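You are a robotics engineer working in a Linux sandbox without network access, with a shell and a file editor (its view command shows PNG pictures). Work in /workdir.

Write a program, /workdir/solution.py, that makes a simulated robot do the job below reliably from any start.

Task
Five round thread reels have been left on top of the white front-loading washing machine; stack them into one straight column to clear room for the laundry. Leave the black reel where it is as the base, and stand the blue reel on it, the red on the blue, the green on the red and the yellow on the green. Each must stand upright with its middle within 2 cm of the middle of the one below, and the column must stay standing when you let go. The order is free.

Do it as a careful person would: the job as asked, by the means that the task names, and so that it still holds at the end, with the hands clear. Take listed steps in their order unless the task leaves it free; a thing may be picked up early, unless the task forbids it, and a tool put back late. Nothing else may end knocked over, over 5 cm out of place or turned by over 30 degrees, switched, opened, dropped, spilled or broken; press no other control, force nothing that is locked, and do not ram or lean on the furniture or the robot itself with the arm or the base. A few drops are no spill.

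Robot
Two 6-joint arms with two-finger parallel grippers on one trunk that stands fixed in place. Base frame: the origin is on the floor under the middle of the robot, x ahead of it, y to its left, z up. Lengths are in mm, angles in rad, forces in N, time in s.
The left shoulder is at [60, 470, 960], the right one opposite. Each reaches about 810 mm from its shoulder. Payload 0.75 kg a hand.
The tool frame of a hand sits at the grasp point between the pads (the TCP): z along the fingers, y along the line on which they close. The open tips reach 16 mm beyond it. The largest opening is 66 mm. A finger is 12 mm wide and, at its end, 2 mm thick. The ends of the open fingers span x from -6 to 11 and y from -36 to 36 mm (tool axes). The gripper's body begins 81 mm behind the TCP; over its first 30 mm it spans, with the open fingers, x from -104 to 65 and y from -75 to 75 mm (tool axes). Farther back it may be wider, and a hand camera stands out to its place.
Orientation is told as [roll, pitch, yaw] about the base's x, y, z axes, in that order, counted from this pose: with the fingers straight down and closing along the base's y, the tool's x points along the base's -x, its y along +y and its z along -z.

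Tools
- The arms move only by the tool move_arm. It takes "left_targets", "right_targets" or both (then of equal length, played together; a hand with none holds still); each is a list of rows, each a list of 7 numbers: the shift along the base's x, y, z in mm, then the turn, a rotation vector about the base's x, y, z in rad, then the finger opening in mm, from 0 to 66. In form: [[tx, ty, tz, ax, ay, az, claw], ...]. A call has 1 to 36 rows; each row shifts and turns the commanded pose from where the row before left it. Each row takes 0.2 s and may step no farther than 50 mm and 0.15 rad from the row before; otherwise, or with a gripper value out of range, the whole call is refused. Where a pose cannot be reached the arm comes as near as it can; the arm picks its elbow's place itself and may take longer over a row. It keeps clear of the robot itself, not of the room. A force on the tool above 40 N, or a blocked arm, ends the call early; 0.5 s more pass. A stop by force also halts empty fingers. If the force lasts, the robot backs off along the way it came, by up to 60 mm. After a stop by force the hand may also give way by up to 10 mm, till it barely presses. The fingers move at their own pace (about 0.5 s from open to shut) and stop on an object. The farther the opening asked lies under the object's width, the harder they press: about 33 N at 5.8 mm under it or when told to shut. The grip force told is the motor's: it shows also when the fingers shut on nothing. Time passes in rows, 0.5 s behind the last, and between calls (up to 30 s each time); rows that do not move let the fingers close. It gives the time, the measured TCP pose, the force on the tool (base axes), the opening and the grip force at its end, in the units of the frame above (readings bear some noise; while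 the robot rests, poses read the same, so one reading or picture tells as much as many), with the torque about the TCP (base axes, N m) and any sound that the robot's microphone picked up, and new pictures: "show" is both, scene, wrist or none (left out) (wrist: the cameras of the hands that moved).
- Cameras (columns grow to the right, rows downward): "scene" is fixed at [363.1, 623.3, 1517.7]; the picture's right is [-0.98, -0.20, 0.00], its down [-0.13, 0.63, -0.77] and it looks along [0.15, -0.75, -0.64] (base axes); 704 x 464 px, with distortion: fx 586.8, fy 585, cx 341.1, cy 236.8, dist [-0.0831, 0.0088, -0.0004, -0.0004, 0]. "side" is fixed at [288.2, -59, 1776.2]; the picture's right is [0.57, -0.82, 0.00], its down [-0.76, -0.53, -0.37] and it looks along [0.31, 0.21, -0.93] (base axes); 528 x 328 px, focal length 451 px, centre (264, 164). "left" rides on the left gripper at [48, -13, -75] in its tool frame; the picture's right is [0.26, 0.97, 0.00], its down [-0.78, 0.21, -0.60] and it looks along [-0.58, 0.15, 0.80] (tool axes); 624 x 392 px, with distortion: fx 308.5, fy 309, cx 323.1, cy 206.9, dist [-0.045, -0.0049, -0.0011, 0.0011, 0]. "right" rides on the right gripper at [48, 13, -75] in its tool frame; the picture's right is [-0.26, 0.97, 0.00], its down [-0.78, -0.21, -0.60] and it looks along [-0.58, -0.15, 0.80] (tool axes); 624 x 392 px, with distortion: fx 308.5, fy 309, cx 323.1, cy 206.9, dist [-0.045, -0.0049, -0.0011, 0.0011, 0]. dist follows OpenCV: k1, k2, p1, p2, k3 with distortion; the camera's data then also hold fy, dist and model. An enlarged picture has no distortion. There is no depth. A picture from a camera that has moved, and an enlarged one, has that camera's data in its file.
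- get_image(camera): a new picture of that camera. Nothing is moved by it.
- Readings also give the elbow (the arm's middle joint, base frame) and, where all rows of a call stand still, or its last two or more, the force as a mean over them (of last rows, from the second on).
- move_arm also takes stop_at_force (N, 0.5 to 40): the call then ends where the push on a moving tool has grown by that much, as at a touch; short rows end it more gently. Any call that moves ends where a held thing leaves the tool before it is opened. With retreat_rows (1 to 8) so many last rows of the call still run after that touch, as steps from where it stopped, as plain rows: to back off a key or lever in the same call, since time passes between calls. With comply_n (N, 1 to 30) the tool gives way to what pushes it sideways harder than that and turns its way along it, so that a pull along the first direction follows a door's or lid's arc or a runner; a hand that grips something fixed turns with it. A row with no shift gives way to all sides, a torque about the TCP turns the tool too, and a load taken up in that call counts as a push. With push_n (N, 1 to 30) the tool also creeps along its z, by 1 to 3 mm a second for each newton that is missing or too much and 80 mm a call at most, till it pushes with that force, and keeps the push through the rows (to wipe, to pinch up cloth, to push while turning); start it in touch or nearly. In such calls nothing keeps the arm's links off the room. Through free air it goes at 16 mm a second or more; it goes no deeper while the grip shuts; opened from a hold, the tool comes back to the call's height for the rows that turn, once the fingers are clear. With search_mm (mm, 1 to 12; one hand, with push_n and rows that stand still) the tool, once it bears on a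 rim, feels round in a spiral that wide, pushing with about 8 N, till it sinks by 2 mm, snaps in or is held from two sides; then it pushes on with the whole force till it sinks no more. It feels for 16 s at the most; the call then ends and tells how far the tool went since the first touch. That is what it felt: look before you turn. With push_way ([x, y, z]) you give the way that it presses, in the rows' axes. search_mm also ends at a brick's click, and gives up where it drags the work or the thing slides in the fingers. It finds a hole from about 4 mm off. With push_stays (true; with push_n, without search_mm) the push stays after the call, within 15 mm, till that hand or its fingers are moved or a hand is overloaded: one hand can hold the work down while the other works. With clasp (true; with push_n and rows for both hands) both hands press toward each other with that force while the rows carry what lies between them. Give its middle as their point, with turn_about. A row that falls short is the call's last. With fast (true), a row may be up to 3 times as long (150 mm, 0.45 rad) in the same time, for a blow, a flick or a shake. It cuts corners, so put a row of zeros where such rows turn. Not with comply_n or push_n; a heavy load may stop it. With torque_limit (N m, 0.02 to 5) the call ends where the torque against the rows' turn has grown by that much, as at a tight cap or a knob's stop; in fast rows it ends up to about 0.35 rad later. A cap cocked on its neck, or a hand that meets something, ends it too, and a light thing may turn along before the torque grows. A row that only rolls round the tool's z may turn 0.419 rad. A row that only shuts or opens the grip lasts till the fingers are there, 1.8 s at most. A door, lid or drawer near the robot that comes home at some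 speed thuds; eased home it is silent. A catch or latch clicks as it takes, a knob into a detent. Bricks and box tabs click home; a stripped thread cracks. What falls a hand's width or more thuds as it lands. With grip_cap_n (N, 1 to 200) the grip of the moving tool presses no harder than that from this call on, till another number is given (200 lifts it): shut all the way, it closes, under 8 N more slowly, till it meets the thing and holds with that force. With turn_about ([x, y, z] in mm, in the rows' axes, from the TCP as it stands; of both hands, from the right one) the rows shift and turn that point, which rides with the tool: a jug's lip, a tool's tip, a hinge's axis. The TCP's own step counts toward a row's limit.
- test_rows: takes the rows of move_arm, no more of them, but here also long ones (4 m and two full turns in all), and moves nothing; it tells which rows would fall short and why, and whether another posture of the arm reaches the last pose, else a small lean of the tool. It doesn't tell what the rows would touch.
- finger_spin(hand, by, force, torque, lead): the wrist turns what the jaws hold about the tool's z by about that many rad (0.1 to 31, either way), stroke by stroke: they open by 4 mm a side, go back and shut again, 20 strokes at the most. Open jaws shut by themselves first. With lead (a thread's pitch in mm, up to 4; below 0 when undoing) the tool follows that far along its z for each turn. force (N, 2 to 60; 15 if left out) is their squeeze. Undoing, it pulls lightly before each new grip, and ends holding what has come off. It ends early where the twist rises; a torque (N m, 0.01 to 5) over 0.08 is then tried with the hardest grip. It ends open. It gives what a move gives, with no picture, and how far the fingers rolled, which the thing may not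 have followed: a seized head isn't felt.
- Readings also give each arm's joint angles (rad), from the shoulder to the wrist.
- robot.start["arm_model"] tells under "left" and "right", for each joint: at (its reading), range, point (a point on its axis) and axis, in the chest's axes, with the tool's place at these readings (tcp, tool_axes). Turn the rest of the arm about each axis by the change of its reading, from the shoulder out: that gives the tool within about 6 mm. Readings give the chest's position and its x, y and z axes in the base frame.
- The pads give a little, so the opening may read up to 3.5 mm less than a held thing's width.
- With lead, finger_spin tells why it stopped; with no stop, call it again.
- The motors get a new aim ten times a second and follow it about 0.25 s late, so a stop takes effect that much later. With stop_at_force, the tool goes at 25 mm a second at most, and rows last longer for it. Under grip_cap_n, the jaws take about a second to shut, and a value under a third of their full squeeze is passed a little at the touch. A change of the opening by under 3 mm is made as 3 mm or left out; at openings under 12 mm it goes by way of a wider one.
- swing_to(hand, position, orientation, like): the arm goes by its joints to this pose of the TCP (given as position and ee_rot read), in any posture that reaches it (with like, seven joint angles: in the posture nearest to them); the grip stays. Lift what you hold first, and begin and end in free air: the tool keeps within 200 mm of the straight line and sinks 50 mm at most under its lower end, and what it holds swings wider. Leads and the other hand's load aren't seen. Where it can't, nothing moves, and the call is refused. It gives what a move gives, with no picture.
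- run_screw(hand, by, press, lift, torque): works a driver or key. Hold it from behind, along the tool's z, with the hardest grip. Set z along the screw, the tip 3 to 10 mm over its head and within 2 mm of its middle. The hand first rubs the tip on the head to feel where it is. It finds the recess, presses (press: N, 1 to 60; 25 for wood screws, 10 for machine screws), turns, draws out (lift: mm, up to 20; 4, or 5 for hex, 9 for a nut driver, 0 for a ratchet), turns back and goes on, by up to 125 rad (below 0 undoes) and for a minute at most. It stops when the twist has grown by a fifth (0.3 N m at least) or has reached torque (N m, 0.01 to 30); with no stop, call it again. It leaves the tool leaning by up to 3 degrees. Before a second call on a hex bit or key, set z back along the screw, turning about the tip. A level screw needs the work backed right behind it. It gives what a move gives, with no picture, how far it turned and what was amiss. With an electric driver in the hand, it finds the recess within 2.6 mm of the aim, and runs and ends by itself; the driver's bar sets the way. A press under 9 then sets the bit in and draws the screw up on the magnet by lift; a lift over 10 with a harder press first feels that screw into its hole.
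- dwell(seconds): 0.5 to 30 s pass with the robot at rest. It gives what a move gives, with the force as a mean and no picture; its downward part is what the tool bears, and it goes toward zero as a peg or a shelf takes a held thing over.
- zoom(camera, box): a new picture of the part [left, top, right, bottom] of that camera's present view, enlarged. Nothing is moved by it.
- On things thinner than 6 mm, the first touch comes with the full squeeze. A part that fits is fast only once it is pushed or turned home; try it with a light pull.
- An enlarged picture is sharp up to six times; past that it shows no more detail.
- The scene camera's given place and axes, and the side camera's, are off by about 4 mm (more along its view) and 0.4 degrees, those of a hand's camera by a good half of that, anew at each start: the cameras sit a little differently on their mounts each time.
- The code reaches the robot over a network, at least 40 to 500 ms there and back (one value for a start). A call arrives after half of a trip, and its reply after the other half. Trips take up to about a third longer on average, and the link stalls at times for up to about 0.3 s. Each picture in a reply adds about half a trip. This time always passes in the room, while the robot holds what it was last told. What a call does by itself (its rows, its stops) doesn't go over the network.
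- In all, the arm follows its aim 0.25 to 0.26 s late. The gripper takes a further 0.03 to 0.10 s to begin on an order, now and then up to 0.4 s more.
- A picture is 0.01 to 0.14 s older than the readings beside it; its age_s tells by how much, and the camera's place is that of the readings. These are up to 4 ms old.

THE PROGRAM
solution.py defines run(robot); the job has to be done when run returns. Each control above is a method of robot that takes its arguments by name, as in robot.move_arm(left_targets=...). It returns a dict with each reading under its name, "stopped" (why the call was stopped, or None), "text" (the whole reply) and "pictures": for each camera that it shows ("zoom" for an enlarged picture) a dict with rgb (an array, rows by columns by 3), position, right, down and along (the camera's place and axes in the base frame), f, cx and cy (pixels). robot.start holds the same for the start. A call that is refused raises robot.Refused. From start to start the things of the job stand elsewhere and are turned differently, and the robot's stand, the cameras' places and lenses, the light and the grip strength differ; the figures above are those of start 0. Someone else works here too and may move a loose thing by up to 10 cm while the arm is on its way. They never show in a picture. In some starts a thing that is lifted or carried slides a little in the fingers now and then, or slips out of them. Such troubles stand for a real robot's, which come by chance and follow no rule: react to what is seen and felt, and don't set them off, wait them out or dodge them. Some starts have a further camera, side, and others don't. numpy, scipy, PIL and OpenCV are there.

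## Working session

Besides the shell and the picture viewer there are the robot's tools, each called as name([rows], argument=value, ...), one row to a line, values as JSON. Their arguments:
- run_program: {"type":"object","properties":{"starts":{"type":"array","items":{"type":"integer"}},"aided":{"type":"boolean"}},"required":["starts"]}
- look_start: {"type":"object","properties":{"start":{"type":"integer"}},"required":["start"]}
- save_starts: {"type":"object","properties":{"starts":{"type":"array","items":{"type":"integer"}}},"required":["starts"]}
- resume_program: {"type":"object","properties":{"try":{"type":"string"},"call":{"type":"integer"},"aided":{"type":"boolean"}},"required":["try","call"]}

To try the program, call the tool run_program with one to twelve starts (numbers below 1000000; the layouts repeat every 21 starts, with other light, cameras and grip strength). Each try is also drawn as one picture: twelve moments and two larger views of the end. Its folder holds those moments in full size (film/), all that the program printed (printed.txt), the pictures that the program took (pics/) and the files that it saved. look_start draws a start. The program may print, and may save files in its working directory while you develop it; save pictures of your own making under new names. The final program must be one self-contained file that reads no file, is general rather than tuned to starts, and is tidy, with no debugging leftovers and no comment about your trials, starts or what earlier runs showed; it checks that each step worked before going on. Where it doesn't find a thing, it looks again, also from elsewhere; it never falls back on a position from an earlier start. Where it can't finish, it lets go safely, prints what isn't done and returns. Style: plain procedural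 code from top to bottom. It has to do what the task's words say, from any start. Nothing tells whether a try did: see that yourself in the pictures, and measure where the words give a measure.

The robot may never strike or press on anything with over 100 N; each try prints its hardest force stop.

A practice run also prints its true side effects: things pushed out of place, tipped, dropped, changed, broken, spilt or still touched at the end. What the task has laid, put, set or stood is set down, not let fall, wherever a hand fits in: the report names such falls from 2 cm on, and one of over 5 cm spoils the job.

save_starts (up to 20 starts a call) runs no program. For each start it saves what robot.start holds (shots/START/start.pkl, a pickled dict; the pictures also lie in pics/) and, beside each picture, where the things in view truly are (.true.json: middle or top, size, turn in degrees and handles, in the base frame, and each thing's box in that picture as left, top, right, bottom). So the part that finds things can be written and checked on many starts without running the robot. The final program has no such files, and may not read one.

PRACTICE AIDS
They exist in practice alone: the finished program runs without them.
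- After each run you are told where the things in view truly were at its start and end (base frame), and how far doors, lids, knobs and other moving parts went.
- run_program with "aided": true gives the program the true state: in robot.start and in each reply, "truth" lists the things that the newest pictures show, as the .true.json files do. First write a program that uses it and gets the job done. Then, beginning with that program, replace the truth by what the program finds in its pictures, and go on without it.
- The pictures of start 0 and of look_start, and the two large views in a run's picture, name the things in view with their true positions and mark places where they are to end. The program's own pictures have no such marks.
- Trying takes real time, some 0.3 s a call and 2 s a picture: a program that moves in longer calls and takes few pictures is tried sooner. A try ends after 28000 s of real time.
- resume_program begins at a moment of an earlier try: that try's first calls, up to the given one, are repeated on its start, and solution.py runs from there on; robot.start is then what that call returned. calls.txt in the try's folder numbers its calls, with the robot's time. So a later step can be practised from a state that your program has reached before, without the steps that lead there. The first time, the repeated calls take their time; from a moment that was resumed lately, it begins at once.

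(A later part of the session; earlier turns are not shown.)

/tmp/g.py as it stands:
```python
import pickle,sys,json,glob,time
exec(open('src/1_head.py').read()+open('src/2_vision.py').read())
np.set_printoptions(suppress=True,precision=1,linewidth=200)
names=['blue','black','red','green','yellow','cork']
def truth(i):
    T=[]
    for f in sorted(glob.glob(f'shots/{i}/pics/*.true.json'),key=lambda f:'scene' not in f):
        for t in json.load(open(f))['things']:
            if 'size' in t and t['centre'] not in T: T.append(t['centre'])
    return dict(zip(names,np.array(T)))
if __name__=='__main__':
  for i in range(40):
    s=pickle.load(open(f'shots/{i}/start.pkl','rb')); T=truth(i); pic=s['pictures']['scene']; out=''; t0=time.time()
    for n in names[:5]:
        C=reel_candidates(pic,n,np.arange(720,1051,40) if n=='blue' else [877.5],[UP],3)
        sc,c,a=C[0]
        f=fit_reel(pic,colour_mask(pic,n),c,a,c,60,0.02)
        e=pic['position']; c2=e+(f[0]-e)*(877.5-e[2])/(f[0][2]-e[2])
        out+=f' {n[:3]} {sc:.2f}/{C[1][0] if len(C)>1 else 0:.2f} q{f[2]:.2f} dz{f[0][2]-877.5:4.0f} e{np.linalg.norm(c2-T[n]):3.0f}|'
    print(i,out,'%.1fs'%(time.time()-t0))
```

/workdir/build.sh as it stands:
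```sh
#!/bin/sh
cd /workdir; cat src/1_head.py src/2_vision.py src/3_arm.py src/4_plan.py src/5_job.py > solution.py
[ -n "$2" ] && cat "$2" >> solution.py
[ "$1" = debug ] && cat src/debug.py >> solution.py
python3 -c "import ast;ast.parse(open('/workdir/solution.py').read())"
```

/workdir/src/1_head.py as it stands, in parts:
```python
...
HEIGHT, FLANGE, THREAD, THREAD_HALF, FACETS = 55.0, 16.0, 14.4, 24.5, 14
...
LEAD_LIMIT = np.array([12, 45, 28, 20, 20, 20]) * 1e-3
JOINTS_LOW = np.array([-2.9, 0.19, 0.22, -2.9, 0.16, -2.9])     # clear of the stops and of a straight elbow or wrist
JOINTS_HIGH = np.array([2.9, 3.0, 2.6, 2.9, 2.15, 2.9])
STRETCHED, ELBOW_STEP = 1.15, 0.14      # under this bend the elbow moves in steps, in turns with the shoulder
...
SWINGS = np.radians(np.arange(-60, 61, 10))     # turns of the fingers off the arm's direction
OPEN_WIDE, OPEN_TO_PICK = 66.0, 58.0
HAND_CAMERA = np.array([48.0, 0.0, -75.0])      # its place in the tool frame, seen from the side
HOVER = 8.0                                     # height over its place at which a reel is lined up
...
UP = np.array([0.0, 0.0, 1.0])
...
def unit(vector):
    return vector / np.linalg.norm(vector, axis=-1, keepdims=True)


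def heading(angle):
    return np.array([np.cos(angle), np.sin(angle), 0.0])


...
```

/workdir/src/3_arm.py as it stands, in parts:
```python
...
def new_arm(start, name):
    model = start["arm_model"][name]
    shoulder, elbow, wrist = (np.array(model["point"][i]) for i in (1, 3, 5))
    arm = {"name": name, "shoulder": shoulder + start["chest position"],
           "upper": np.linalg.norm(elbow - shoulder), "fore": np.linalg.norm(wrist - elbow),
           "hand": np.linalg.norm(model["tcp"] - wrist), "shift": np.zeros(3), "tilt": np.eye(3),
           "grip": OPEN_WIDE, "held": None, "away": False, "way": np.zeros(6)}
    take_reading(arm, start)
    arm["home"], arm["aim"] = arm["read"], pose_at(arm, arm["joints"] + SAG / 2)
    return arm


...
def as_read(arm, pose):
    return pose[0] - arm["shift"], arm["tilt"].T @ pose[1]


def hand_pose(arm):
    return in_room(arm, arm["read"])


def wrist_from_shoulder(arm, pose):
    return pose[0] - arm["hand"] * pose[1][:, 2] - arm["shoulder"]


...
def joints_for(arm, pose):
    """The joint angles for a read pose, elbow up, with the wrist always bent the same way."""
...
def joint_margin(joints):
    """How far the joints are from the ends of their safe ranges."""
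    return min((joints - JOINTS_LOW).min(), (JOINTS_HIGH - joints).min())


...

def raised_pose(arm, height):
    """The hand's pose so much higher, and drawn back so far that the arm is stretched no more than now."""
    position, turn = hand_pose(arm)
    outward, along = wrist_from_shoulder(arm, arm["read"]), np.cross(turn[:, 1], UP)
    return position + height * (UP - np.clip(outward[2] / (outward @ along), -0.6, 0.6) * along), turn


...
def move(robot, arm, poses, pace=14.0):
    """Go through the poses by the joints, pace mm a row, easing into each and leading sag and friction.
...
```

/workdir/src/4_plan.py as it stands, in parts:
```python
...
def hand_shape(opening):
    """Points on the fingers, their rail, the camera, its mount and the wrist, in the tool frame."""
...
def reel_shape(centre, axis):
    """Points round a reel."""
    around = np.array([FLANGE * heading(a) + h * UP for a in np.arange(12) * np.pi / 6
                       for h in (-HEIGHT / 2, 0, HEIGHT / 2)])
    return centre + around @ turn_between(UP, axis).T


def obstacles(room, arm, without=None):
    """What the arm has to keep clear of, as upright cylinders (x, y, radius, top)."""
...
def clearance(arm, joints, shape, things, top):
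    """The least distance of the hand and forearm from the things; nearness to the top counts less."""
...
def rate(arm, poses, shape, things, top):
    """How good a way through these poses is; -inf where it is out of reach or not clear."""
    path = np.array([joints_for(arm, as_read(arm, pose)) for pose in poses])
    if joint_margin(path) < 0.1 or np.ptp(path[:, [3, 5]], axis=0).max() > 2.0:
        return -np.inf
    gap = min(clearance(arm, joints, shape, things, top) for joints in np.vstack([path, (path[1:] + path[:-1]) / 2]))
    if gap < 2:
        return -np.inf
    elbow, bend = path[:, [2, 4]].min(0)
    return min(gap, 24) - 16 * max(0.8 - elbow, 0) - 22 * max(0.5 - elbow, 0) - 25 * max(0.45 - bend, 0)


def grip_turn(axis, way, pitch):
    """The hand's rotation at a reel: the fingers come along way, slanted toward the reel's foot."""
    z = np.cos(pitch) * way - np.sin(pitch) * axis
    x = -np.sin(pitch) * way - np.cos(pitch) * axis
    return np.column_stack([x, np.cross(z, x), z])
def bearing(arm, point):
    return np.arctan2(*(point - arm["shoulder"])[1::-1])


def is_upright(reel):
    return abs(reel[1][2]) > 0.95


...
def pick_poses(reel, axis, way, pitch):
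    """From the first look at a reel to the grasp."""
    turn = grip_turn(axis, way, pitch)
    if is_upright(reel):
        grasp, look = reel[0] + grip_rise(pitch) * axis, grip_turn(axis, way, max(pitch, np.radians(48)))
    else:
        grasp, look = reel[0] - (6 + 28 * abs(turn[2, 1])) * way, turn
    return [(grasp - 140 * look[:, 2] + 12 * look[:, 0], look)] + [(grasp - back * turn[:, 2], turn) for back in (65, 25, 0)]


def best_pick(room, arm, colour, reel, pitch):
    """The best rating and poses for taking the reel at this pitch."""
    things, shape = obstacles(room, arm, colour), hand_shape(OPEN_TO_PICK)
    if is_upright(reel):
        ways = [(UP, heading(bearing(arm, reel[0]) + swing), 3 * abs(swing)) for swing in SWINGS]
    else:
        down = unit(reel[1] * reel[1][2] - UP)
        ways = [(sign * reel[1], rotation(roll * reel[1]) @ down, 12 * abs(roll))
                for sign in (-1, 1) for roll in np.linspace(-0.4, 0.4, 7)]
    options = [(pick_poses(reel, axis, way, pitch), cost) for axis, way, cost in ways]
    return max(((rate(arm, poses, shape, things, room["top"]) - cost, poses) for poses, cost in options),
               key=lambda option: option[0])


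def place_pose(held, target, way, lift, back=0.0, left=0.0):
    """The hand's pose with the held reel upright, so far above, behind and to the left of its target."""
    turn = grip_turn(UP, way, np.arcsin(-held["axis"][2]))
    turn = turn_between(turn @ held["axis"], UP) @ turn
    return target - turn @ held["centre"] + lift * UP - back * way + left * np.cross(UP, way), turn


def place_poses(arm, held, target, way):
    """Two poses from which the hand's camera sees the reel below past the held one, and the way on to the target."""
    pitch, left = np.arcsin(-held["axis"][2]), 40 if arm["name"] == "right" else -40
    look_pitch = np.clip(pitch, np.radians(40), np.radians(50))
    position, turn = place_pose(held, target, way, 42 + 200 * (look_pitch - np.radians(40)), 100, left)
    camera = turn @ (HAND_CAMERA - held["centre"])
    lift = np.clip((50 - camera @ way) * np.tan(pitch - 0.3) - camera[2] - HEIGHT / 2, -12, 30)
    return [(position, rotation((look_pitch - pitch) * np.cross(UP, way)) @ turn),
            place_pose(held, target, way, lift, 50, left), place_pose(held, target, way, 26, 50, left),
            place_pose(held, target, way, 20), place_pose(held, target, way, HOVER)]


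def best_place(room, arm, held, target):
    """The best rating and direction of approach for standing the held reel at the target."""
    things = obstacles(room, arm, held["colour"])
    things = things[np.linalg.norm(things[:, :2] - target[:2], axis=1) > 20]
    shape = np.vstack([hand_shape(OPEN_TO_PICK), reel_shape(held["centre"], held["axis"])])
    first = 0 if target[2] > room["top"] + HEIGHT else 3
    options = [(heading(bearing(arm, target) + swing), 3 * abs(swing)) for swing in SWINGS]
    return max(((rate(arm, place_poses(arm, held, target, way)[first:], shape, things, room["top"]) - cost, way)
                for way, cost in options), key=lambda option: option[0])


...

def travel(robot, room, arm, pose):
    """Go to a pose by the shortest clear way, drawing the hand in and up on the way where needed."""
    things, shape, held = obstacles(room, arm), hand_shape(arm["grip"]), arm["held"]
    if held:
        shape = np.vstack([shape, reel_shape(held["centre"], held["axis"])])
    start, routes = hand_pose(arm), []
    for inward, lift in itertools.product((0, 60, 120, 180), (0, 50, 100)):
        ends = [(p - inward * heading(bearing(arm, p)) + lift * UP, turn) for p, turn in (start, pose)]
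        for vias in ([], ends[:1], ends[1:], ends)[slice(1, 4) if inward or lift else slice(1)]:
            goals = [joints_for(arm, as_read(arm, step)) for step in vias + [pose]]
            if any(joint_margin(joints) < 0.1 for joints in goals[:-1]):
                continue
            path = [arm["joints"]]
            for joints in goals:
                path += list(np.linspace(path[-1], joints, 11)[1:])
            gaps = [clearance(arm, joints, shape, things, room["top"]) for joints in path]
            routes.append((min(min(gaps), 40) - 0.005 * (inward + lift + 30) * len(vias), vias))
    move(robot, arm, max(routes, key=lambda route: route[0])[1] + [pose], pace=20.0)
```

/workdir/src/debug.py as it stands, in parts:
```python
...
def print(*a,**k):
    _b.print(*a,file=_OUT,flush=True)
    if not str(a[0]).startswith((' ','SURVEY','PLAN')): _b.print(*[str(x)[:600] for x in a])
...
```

```bash
cd /workdir/runs/010_start14 && python3 -c "
import cv2,glob,numpy as np
fs=['pics/%03d_left.png'%i for i in (247,250,258,287,297,301)]
ims=[cv2.imread(f) for f in fs]
cv2.imwrite('/tmp/m.png',np.vstack([np.hstack(ims[:3]),np.hstack(ims[3:])]))
"; sed -n 258,268p calls.txt; python3 - <<E
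import numpy as np
np.set_printoptions(suppress=True,precision=2,linewidth=200)
L=np.load('log.npy')
for r in L:
    if 425<r[1]<440 or 518<r[1]<530: print(r[1],r[2],r[9:15],r[28:31])
E
```

```text
258 511.5 s move_arm
259 512.7 s move_arm
260 514.1 s move_arm
261 515.9 s move_arm
262 516.0 s get_image
263 518.0 s move_arm
264 519.9 s move_arm
265 521.1 s move_arm
266 521.2 s get_image
267 522.7 s move_arm
268 524.0 s move_arm
426.4 7.0 [-0.85  0.31  0.36  0.57  1.22  1.19] [-7.   8.7  2.5]
428.2 6.0 [-0.85  0.31  0.36  0.57  1.22  1.19] [ 14.5 -17.4   2.2]
429.8 3.0 [-0.85  0.31  0.38  0.57  1.21  1.2 ] [ 25.1 -30.5  -2.9]
431.2 4.0 [-0.85  0.31  0.36  0.57  1.22  1.19] [ 5.3 -5.8 -7. ]
432.8 2.0 [-0.85  0.32  0.35  0.57  1.22  1.19] [ 4.4 -5.7 -3.6]
434.0 2.0 [-0.85  0.32  0.35  0.57  1.22  1.19] [ 18.5 -22.5   1.6]
435.4 2.0 [-0.85  0.33  0.35  0.57  1.23  1.19] [-8.3  8.7 -5.8]
438.6 12.0 [-0.8   0.32  0.2   0.52  1.33  1.33] [-5.7  6.  -1.8]
519.9 6.0 [-0.82  0.33  0.36  0.45  1.18  1.28] [-18.2  19.7   0.8]
521.1 3.0 [-0.82  0.34  0.37  0.45  1.16  1.28] [ 10.4 -12.5  -1.7]
522.7 2.0 [-0.82  0.34  0.37  0.45  1.17  1.28] [ 8.  -8.7 -2.2]
524.0 2.0 [-0.82  0.35  0.37  0.45  1.16  1.28] [ 15.7 -17.3   1.7]
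525.2 2.0 [-0.82  0.35  0.38  0.45  1.16  1.28] [ 17.9 -20.5   1.7]
528.4 13.0 [-0.77  0.34  0.18  0.4   1.31  1.41] [-13.7  11.4   0.8]
```

View /tmp/m.png

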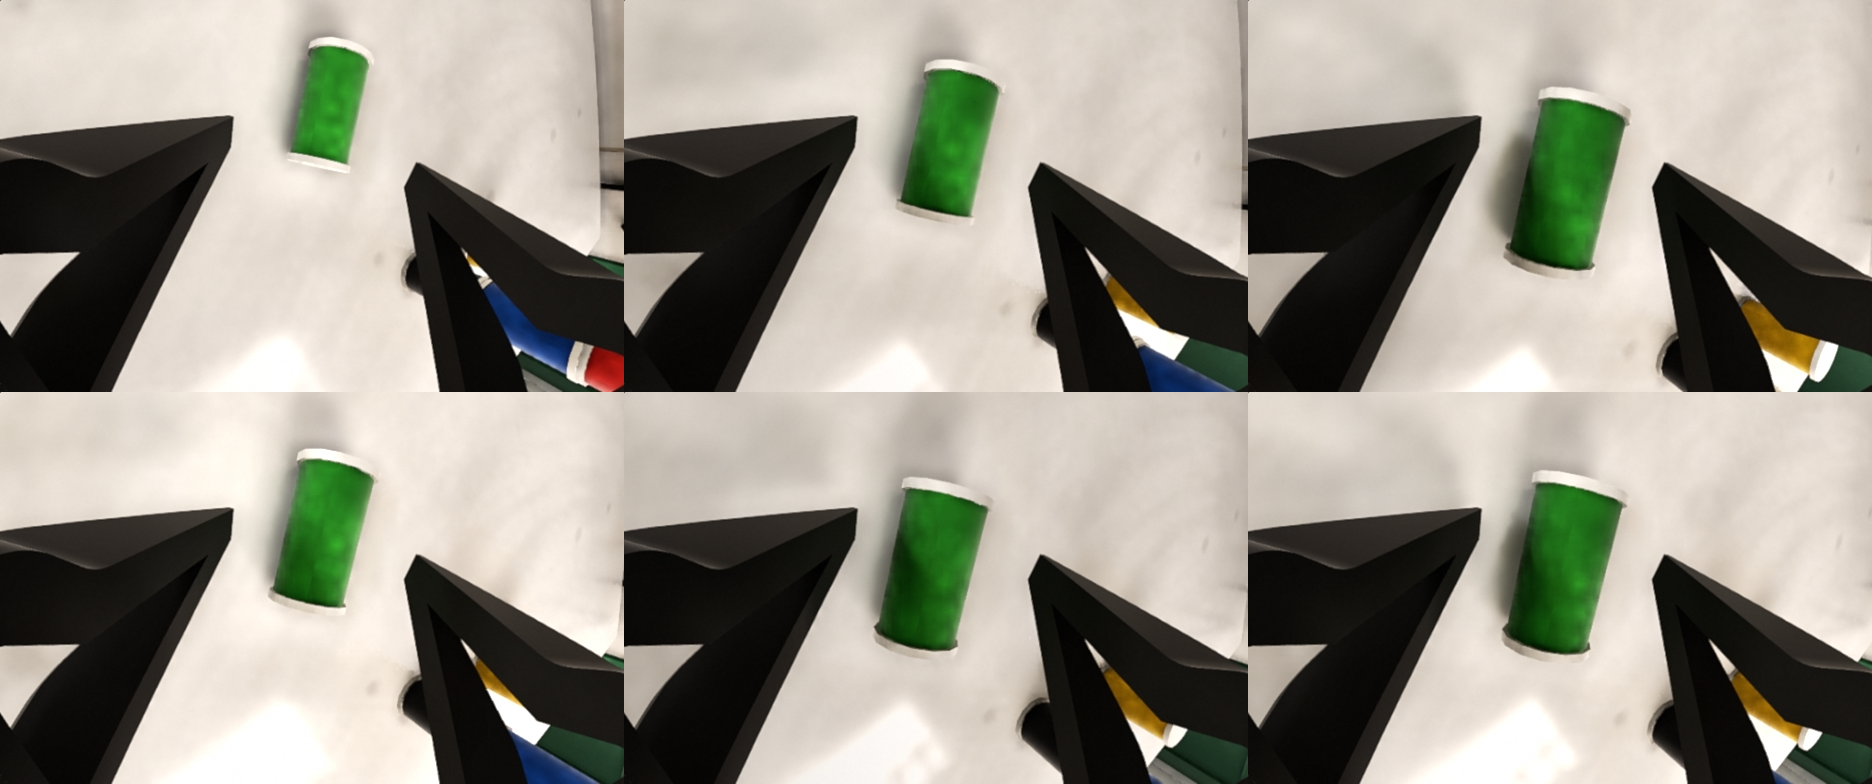

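```bash
cd /workdir && cat /tmp/p.py; nproc
```

```text
exec(open('/tmp/g.py').read().split("if __name__")[0])
exec(open('solution.py').read())
s=pickle.load(open('shots/0/start.pkl','rb'))
for n in ('left','right'):
    a=new_arm(s,n); p,R=pose_at(a,a['joints']); print(a['joints'].round(3).tolist(),s[n+'_joint angles'],p-a['read'][0],abs(R-a['read'][1]).max(),a['upper'],a['fore'],a['hand'])
for i in [int(a) for a in sys.argv[1:]] or range(21):
    s=pickle.load(open(f'shots/{i}/start.pkl','rb')); T=truth(i)
    arms=[new_arm(s,n) for n in ('left','right')]
    room={'arms':arms,'top':850,'reels':{n:(T[n]+[0,0,.5],UP) for n in ORDER},'base':T['black'],'corks':[(T['cork'],18)],'ground':Delaunay([T[n][:2] for n in ORDER])}
    out='';t0=time.time()
    for lv in range(1,5):
        for k in range(3):
            c=ORDER[lv]; target=room['reels'][ORDER[lv-1]][0]+55*UP
            arm,poses,goal=plan_carry(room,c,target); z=poses[-1][1][:,2]
            out+=' %s:%s p%.0f s%.0f r%.0f%s'%(c[0],arm['name'][0],np.degrees(np.arcsin(-z[2])),np.degrees(np.arctan2(z[1],z[0])-bearing(arm,poses[-1][0])),rate(arm,poses,hand_shape(58),obstacles(room,arm,c),850),' |' if goal is target else ' ->%s'%goal[:2])
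            room['reels'][c]=(goal,UP)
            if goal is target: break
    print(i,out,'%.0fs'%(time.time()-t0))
2
```

```bash
cd /workdir && cp -r src exp/src_run010
python3 - <<'E'
import re
def sub(f,a,b):
    s=open(f).read(); assert s.count(a)==1,(f,a,s.count(a)); open(f,'w').write(s.replace(a,b))
sub('src/3_arm.py','''def raised_pose(arm, height):
    """The hand's pose so much higher, and drawn back so far that the arm is stretched no more than now."""
    position, turn = hand_pose(arm)
    outward, along = wrist_from_shoulder(arm, arm["read"]), np.cross(turn[:, 1], UP)
    return position + height * (UP - np.clip(outward[2] / (outward @ along), -0.6, 0.6) * along), turn
''','''def raised_pose(arm, height, back=0.0):
    """The hand's pose so much higher, and drawn back by so much, or more if the arm would have to stretch."""
    position, turn = hand_pose(arm)
    outward, along = wrist_from_shoulder(arm, arm["read"]), unit(np.cross(turn[:, 1], UP))
    back = max(back, height * min(outward[2] / abs(outward @ along), 0.6))
    return position + height * UP - back * np.sign(outward @ along) * along, turn
''')
sub('src/3_arm.py','"away": False, "way": np.zeros(6)}','"away": False, "way": np.zeros(6), "failed": []}')
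sub('src/1_head.py','''OPEN_WIDE, OPEN_TO_PICK = 66.0, 58.0
''','''OPEN_WIDE, OPEN_TO_PICK, OPEN_LOW = 66.0, 58.0, 46.0     # the last for a lying reel, close over the top
RETREAT = (80.0, 48.0)                          # up and back, to get the fingers clear of a reel
''')
sub('src/1_head.py','''np.array([-2.9, 0.19, 0.22, -2.9, 0.16, -2.9]) ''','''np.array([-2.9, 0.19, 0.22, -3.0, 0.16, -3.0]) ''')
sub('src/1_head.py','''np.array([2.9, 3.0, 2.6, 2.9, 2.15, 2.9])''','''np.array([2.9, 3.0, 2.6, 3.0, 2.15, 3.0])''')
sub('src/4_plan.py','''    """How good a way through these poses is; -inf where it is out of reach or not clear."""
    path = np.array([joints_for(arm, as_read(arm, pose)) for pose in poses])
    if joint_margin(path) < 0.1 or np.ptp(path[:, [3, 5]], axis=0).max() > 2.0:
        return -np.inf
    gap = min(clearance(arm, joints, shape, things, top) for joints in np.vstack([path, (path[1:] + path[:-1]) / 2]))
    if gap < 2:
        return -np.inf
    elbow, bend = path[:, [2, 4]].min(0)
    return min(gap, 24) - 16 * max(0.8 - elbow, 0) - 22 * max(0.5 - elbow, 0) - 25 * max(0.45 - bend, 0)
''','''    """How good a way through these poses is; -inf where it is out of reach or not clear.
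    A way counts less where it is like one that has failed."""
    path = np.array([joints_for(arm, as_read(arm, pose)) for pose in poses])
    margin = joint_margin(path)
    if margin < 0.03 or np.ptp(path[:, [3, 5]], axis=0).max() > 2.0:
        return -np.inf
    gap = min(clearance(arm, joints, shape, things, top) for joints in np.vstack([path, (path[1:] + path[:-1]) / 2]))
    if gap < 2:
        return -np.inf
    elbow, bend = path[:, [2, 4]].min(0)
    strain = 16 * max(0.8 - elbow, 0) + 22 * max(0.5 - elbow, 0) + 25 * max(0.45 - bend, 0) + 100 * max(0.12 - margin, 0)
    failures = sum(np.linalg.norm(position - poses[-1][0]) < 25 and np.linalg.norm(turn - poses[-1][1]) < 0.21
                   for position, turn in arm["failed"])
    return min(gap, 24) - strain - 7 * failures
''')
sub('src/4_plan.py','''reel[0] - (6 + 28 * abs(turn[2, 1])) * way, turn''','''reel[0] - (3 + OPEN_LOW / 2 * abs(turn[2, 1])) * way, turn''')
sub('src/4_plan.py','''    things, shape = obstacles(room, arm, colour), hand_shape(OPEN_TO_PICK)
''','''    things, shape = obstacles(room, arm, colour), hand_shape(OPEN_TO_PICK if is_upright(reel) else OPEN_LOW)
''')
sub('src/4_plan.py','np.linspace(-0.4, 0.4, 7)]','np.linspace(-0.3, 0.3, 7)]')
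sub('src/4_plan.py','''    pitch, left = np.arcsin(-held["axis"][2]), 40 if arm["name"] == "right" else -40
''','''    pitch, left = np.arcsin(-held["axis"][2]), 56 if arm["name"] == "right" else -56
''')
sub('src/4_plan.py','np.radians(40)), 100, left)','np.radians(40)), 100, 1.55 * left)')
sub('src/4_plan.py','''    first = 0 if target[2] > room["top"] + HEIGHT else 3
    options = [(heading(bearing(arm, target) + swing), 3 * abs(swing)) for swing in SWINGS]
    return max(((rate(arm, place_poses(arm, held, target, way)[first:], shape, things, room["top"]) - cost, way)
                for way, cost in options), key=lambda option: option[0])
''','''    options = []
    for swing in SWINGS:
        way = heading(bearing(arm, target) + swing)
        poses = place_poses(arm, held, target, way)[0 if target[2] > room["top"] + HEIGHT else 3:]
        poses.insert(-1, place_pose(held, target, way, *RETREAT))
        options.append((rate(arm, poses, shape, things, room["top"]) - 3 * abs(swing), way))
    return max(options, key=lambda option: option[0])
''')
s=open('src/4_plan.py').read()
s=s[:s.index('def travel')]+'''def gaps_along(room, arm, path):
    """The clearance of the arm and its load at these joint angles, allowing for its sag on the way."""
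    things, shape, held = obstacles(room, arm) + [0, 0, 0, 12], hand_shape(arm["grip"]), arm["held"]
    if held:
        shape = np.vstack([shape, reel_shape(held["centre"], held["axis"])])
    return np.array([clearance(arm, joints, shape, things, room["top"]) for joints in path])


def travel(robot, room, arm, pose):
    """Go to a pose by a short clear way, drawing the hand in and up on the way where needed."""
    best = (np.inf, [])
    for inward, lift in itertools.product((0, 60, 120, 180), (0, 50, 100)):
        ends = [(p - inward * heading(bearing(arm, p)) + lift * UP, turn) for p, turn in (hand_pose(arm), pose)]
        for vias in (ends[:1], ends[1:], ends) if inward or lift else ([],):
            detour = len(vias) * (inward + lift + 30) / 300
            goals = [joints_for(arm, as_read(arm, step)) for step in vias + [pose]]
            if detour > best[0] or any(joint_margin(joints) < 0.1 for joints in goals[:-1]):
                continue
            path = [arm["joints"]]
            for joints in goals:
                count = 2 + int(np.abs((joints - path[-1]) * [3, 3, 2, 1, 1, 0.5]).max() / 0.08)
                path += list(np.linspace(path[-1], joints, count)[1:])
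            risk = np.exp((24 - gaps_along(room, arm, path)) / 6).sum()
            best = min(best, (risk + detour, vias), key=lambda route: route[0])
    move(robot, arm, best[1] + [pose], pace=20.0)
'''
open('src/4_plan.py','w').write(s)
E
./build.sh && time python3 /tmp/p.py
```

```text
[-0.87, 1.281, 1.219, -0.0, 1.647, -0.868] [0.869, 0.094, 0.0, 1.415, 0.0, 1.646, 0.867] [0. 0. 0.] 2.220446049250313e-16 305.82051925925447 300.0417804239936 199.71725013127934
[1.051, 1.087, 0.85, -0.001, 1.819, 1.05] [1.051, 0.288, 0.0, 1.047, 0.0, 1.819, 1.049] [-0.  0.  0.] 1.5417354892743873e-16 305.85055174055185 299.98548298209363 199.71514714713052
0  b:l p45 s-30 r24 | r:l p40 s0 r17 | g:l p35 s-30 r24 | y:r p50 s0 r24 ->[525. -15.] y:l p30 s20 r23 | 5s
1  b:l p45 s-30 r24 | r:l p40 s10 r20 | g:l p35 s-30 r24 | y:r p40 s-0 r18 ->[570. -45.] y:l p30 s20 r22 | 4s
2  b:l p45 s-30 r24 | r:l p45 s-0 r23 | g:l p45 s-10 r24 | y:r p45 s-0 r21 ->[525.  30.] y:l p35 s30 r24 | 5s
3  b:l p45 s-30 r24 | r:r p55 s20 r22 ->[480. -45.] r:l p45 s20 r24 | g:l p45 s-20 r24 | y:r p45 s-30 r24 ->[480. -45.] y:l p40 s20 r24 | 11s
4  b:l p45 s-30 r24 | r:r p40 s-40 r24 | g:l p45 s-20 r24 | y:r p30 s-30 r24 | 1s
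5  b:r p45 s20 r24 | r:r p45 s-30 r24 | g:l p45 s0 r24 ->[480. -45.] g:r p45 s-20 r13 | y:r p45 s30 r24 | 6s
6  b:r p35 s-20 r24 | r:r p30 s-20 r24 | g:l p30 s-20 r23 | y:r p25 s-20 r24 | 1s
7  b:l p40 s-30 r24 | r:r p35 s-50 r24 | g:l p30 s-30 r24 | y:r p25 s20 r24 | 5s
8  b:r p45 s0 r22 | r:r p45 s-30 r24 | g:l p40 s-10 r20 ->[540.  60.] g:r p40 s-10 r21 | y:r p30 s-30 r24 | 5s
9  b:r p45 s0 r21 | r:r p45 s-30 r24 | g:l p45 s-10 r24 ->[540.   0.] g:r p45 s-20 r24 | y:r p40 s20 r24 | 5s
10  b:l p45 s-30 r24 | r:r p45 s-30 r24 ->[555.   0.] r:l p45 s10 r24 | g:l p40 s-40 r17 | y:r p45 s-0 r24 ->[555.   0.] y:l p40 s20 r24 | 9s
11  b:l p45 s-30 r24 | r:l p45 s-0 r23 | g:l p45 s-20 r24 | y:r p40 s-20 r23 ->[510. 105.] y:l p35 s-30 r24 | 5s
12  b:l p45 s-30 r24 | r:r p55 s10 r24 ->[525. -15.] r:l p45 s10 r24 | g:l p40 s-20 r24 | y:r p50 s-0 r24 ->[525. -15.] y:l p35 s20 r23 | 10s
13  b:r p35 s10 r17 | r:r p55 s20 r24 | g:l p45 s-10 r24 ->[525.   0.] g:r p45 s-20 r24 | y:r p45 s20 r24 | 5s
14  b:l p45 s-30 r24 ->[540.   0.] b:r p50 s0 r24 | r:r p55 s10 r23 | g:l p45 s-10 r24 ->[540.   0.] g:r p45 s-10 r24 | y:r p30 s40 r14 | 12s
15  b:r p45 s-0 r24 | r:r p45 s-60 r24 | g:l p45 s0 r23 ->[540.   0.] g:r p40 s-20 r24 | y:r p35 s30 r24 | 5s
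16  b:r p50 s0 r24 | r:r p45 s-30 r24 | g:r p40 s-10 r19 | y:r p45 s30 r24 | 2s
17  b:l p45 s-30 r24 | r:l p40 s0 r18 | g:l p40 s-20 r24 | y:r p50 s0 r24 ->[540. -45.] y:l p35 s20 r24 | 5s
18  b:r p45 s0 r24 | r:r p45 s-50 r24 | g:l p35 s-30 r24 | y:r p35 s-30 r24 | 1s
19  b:l p45 s-30 r24 | r:r p35 s-30 r24 | g:l p35 s-30 r24 | y:r p30 s-30 r24 | 1s
20  b:l p45 s-30 r24 ->[570.  45.] b:r p35 s-20 r21 | r:r p50 s10 r21 ->[570.   0.] r:r p30 s-30 r24 | g:l p45 s0 r20 ->[570.  45.] g:r p30 s-20 r23 | y:r p20 s20 r15 | 13s
real	1m56.903s
user	1m58.536s
sys	0m0.088s
```

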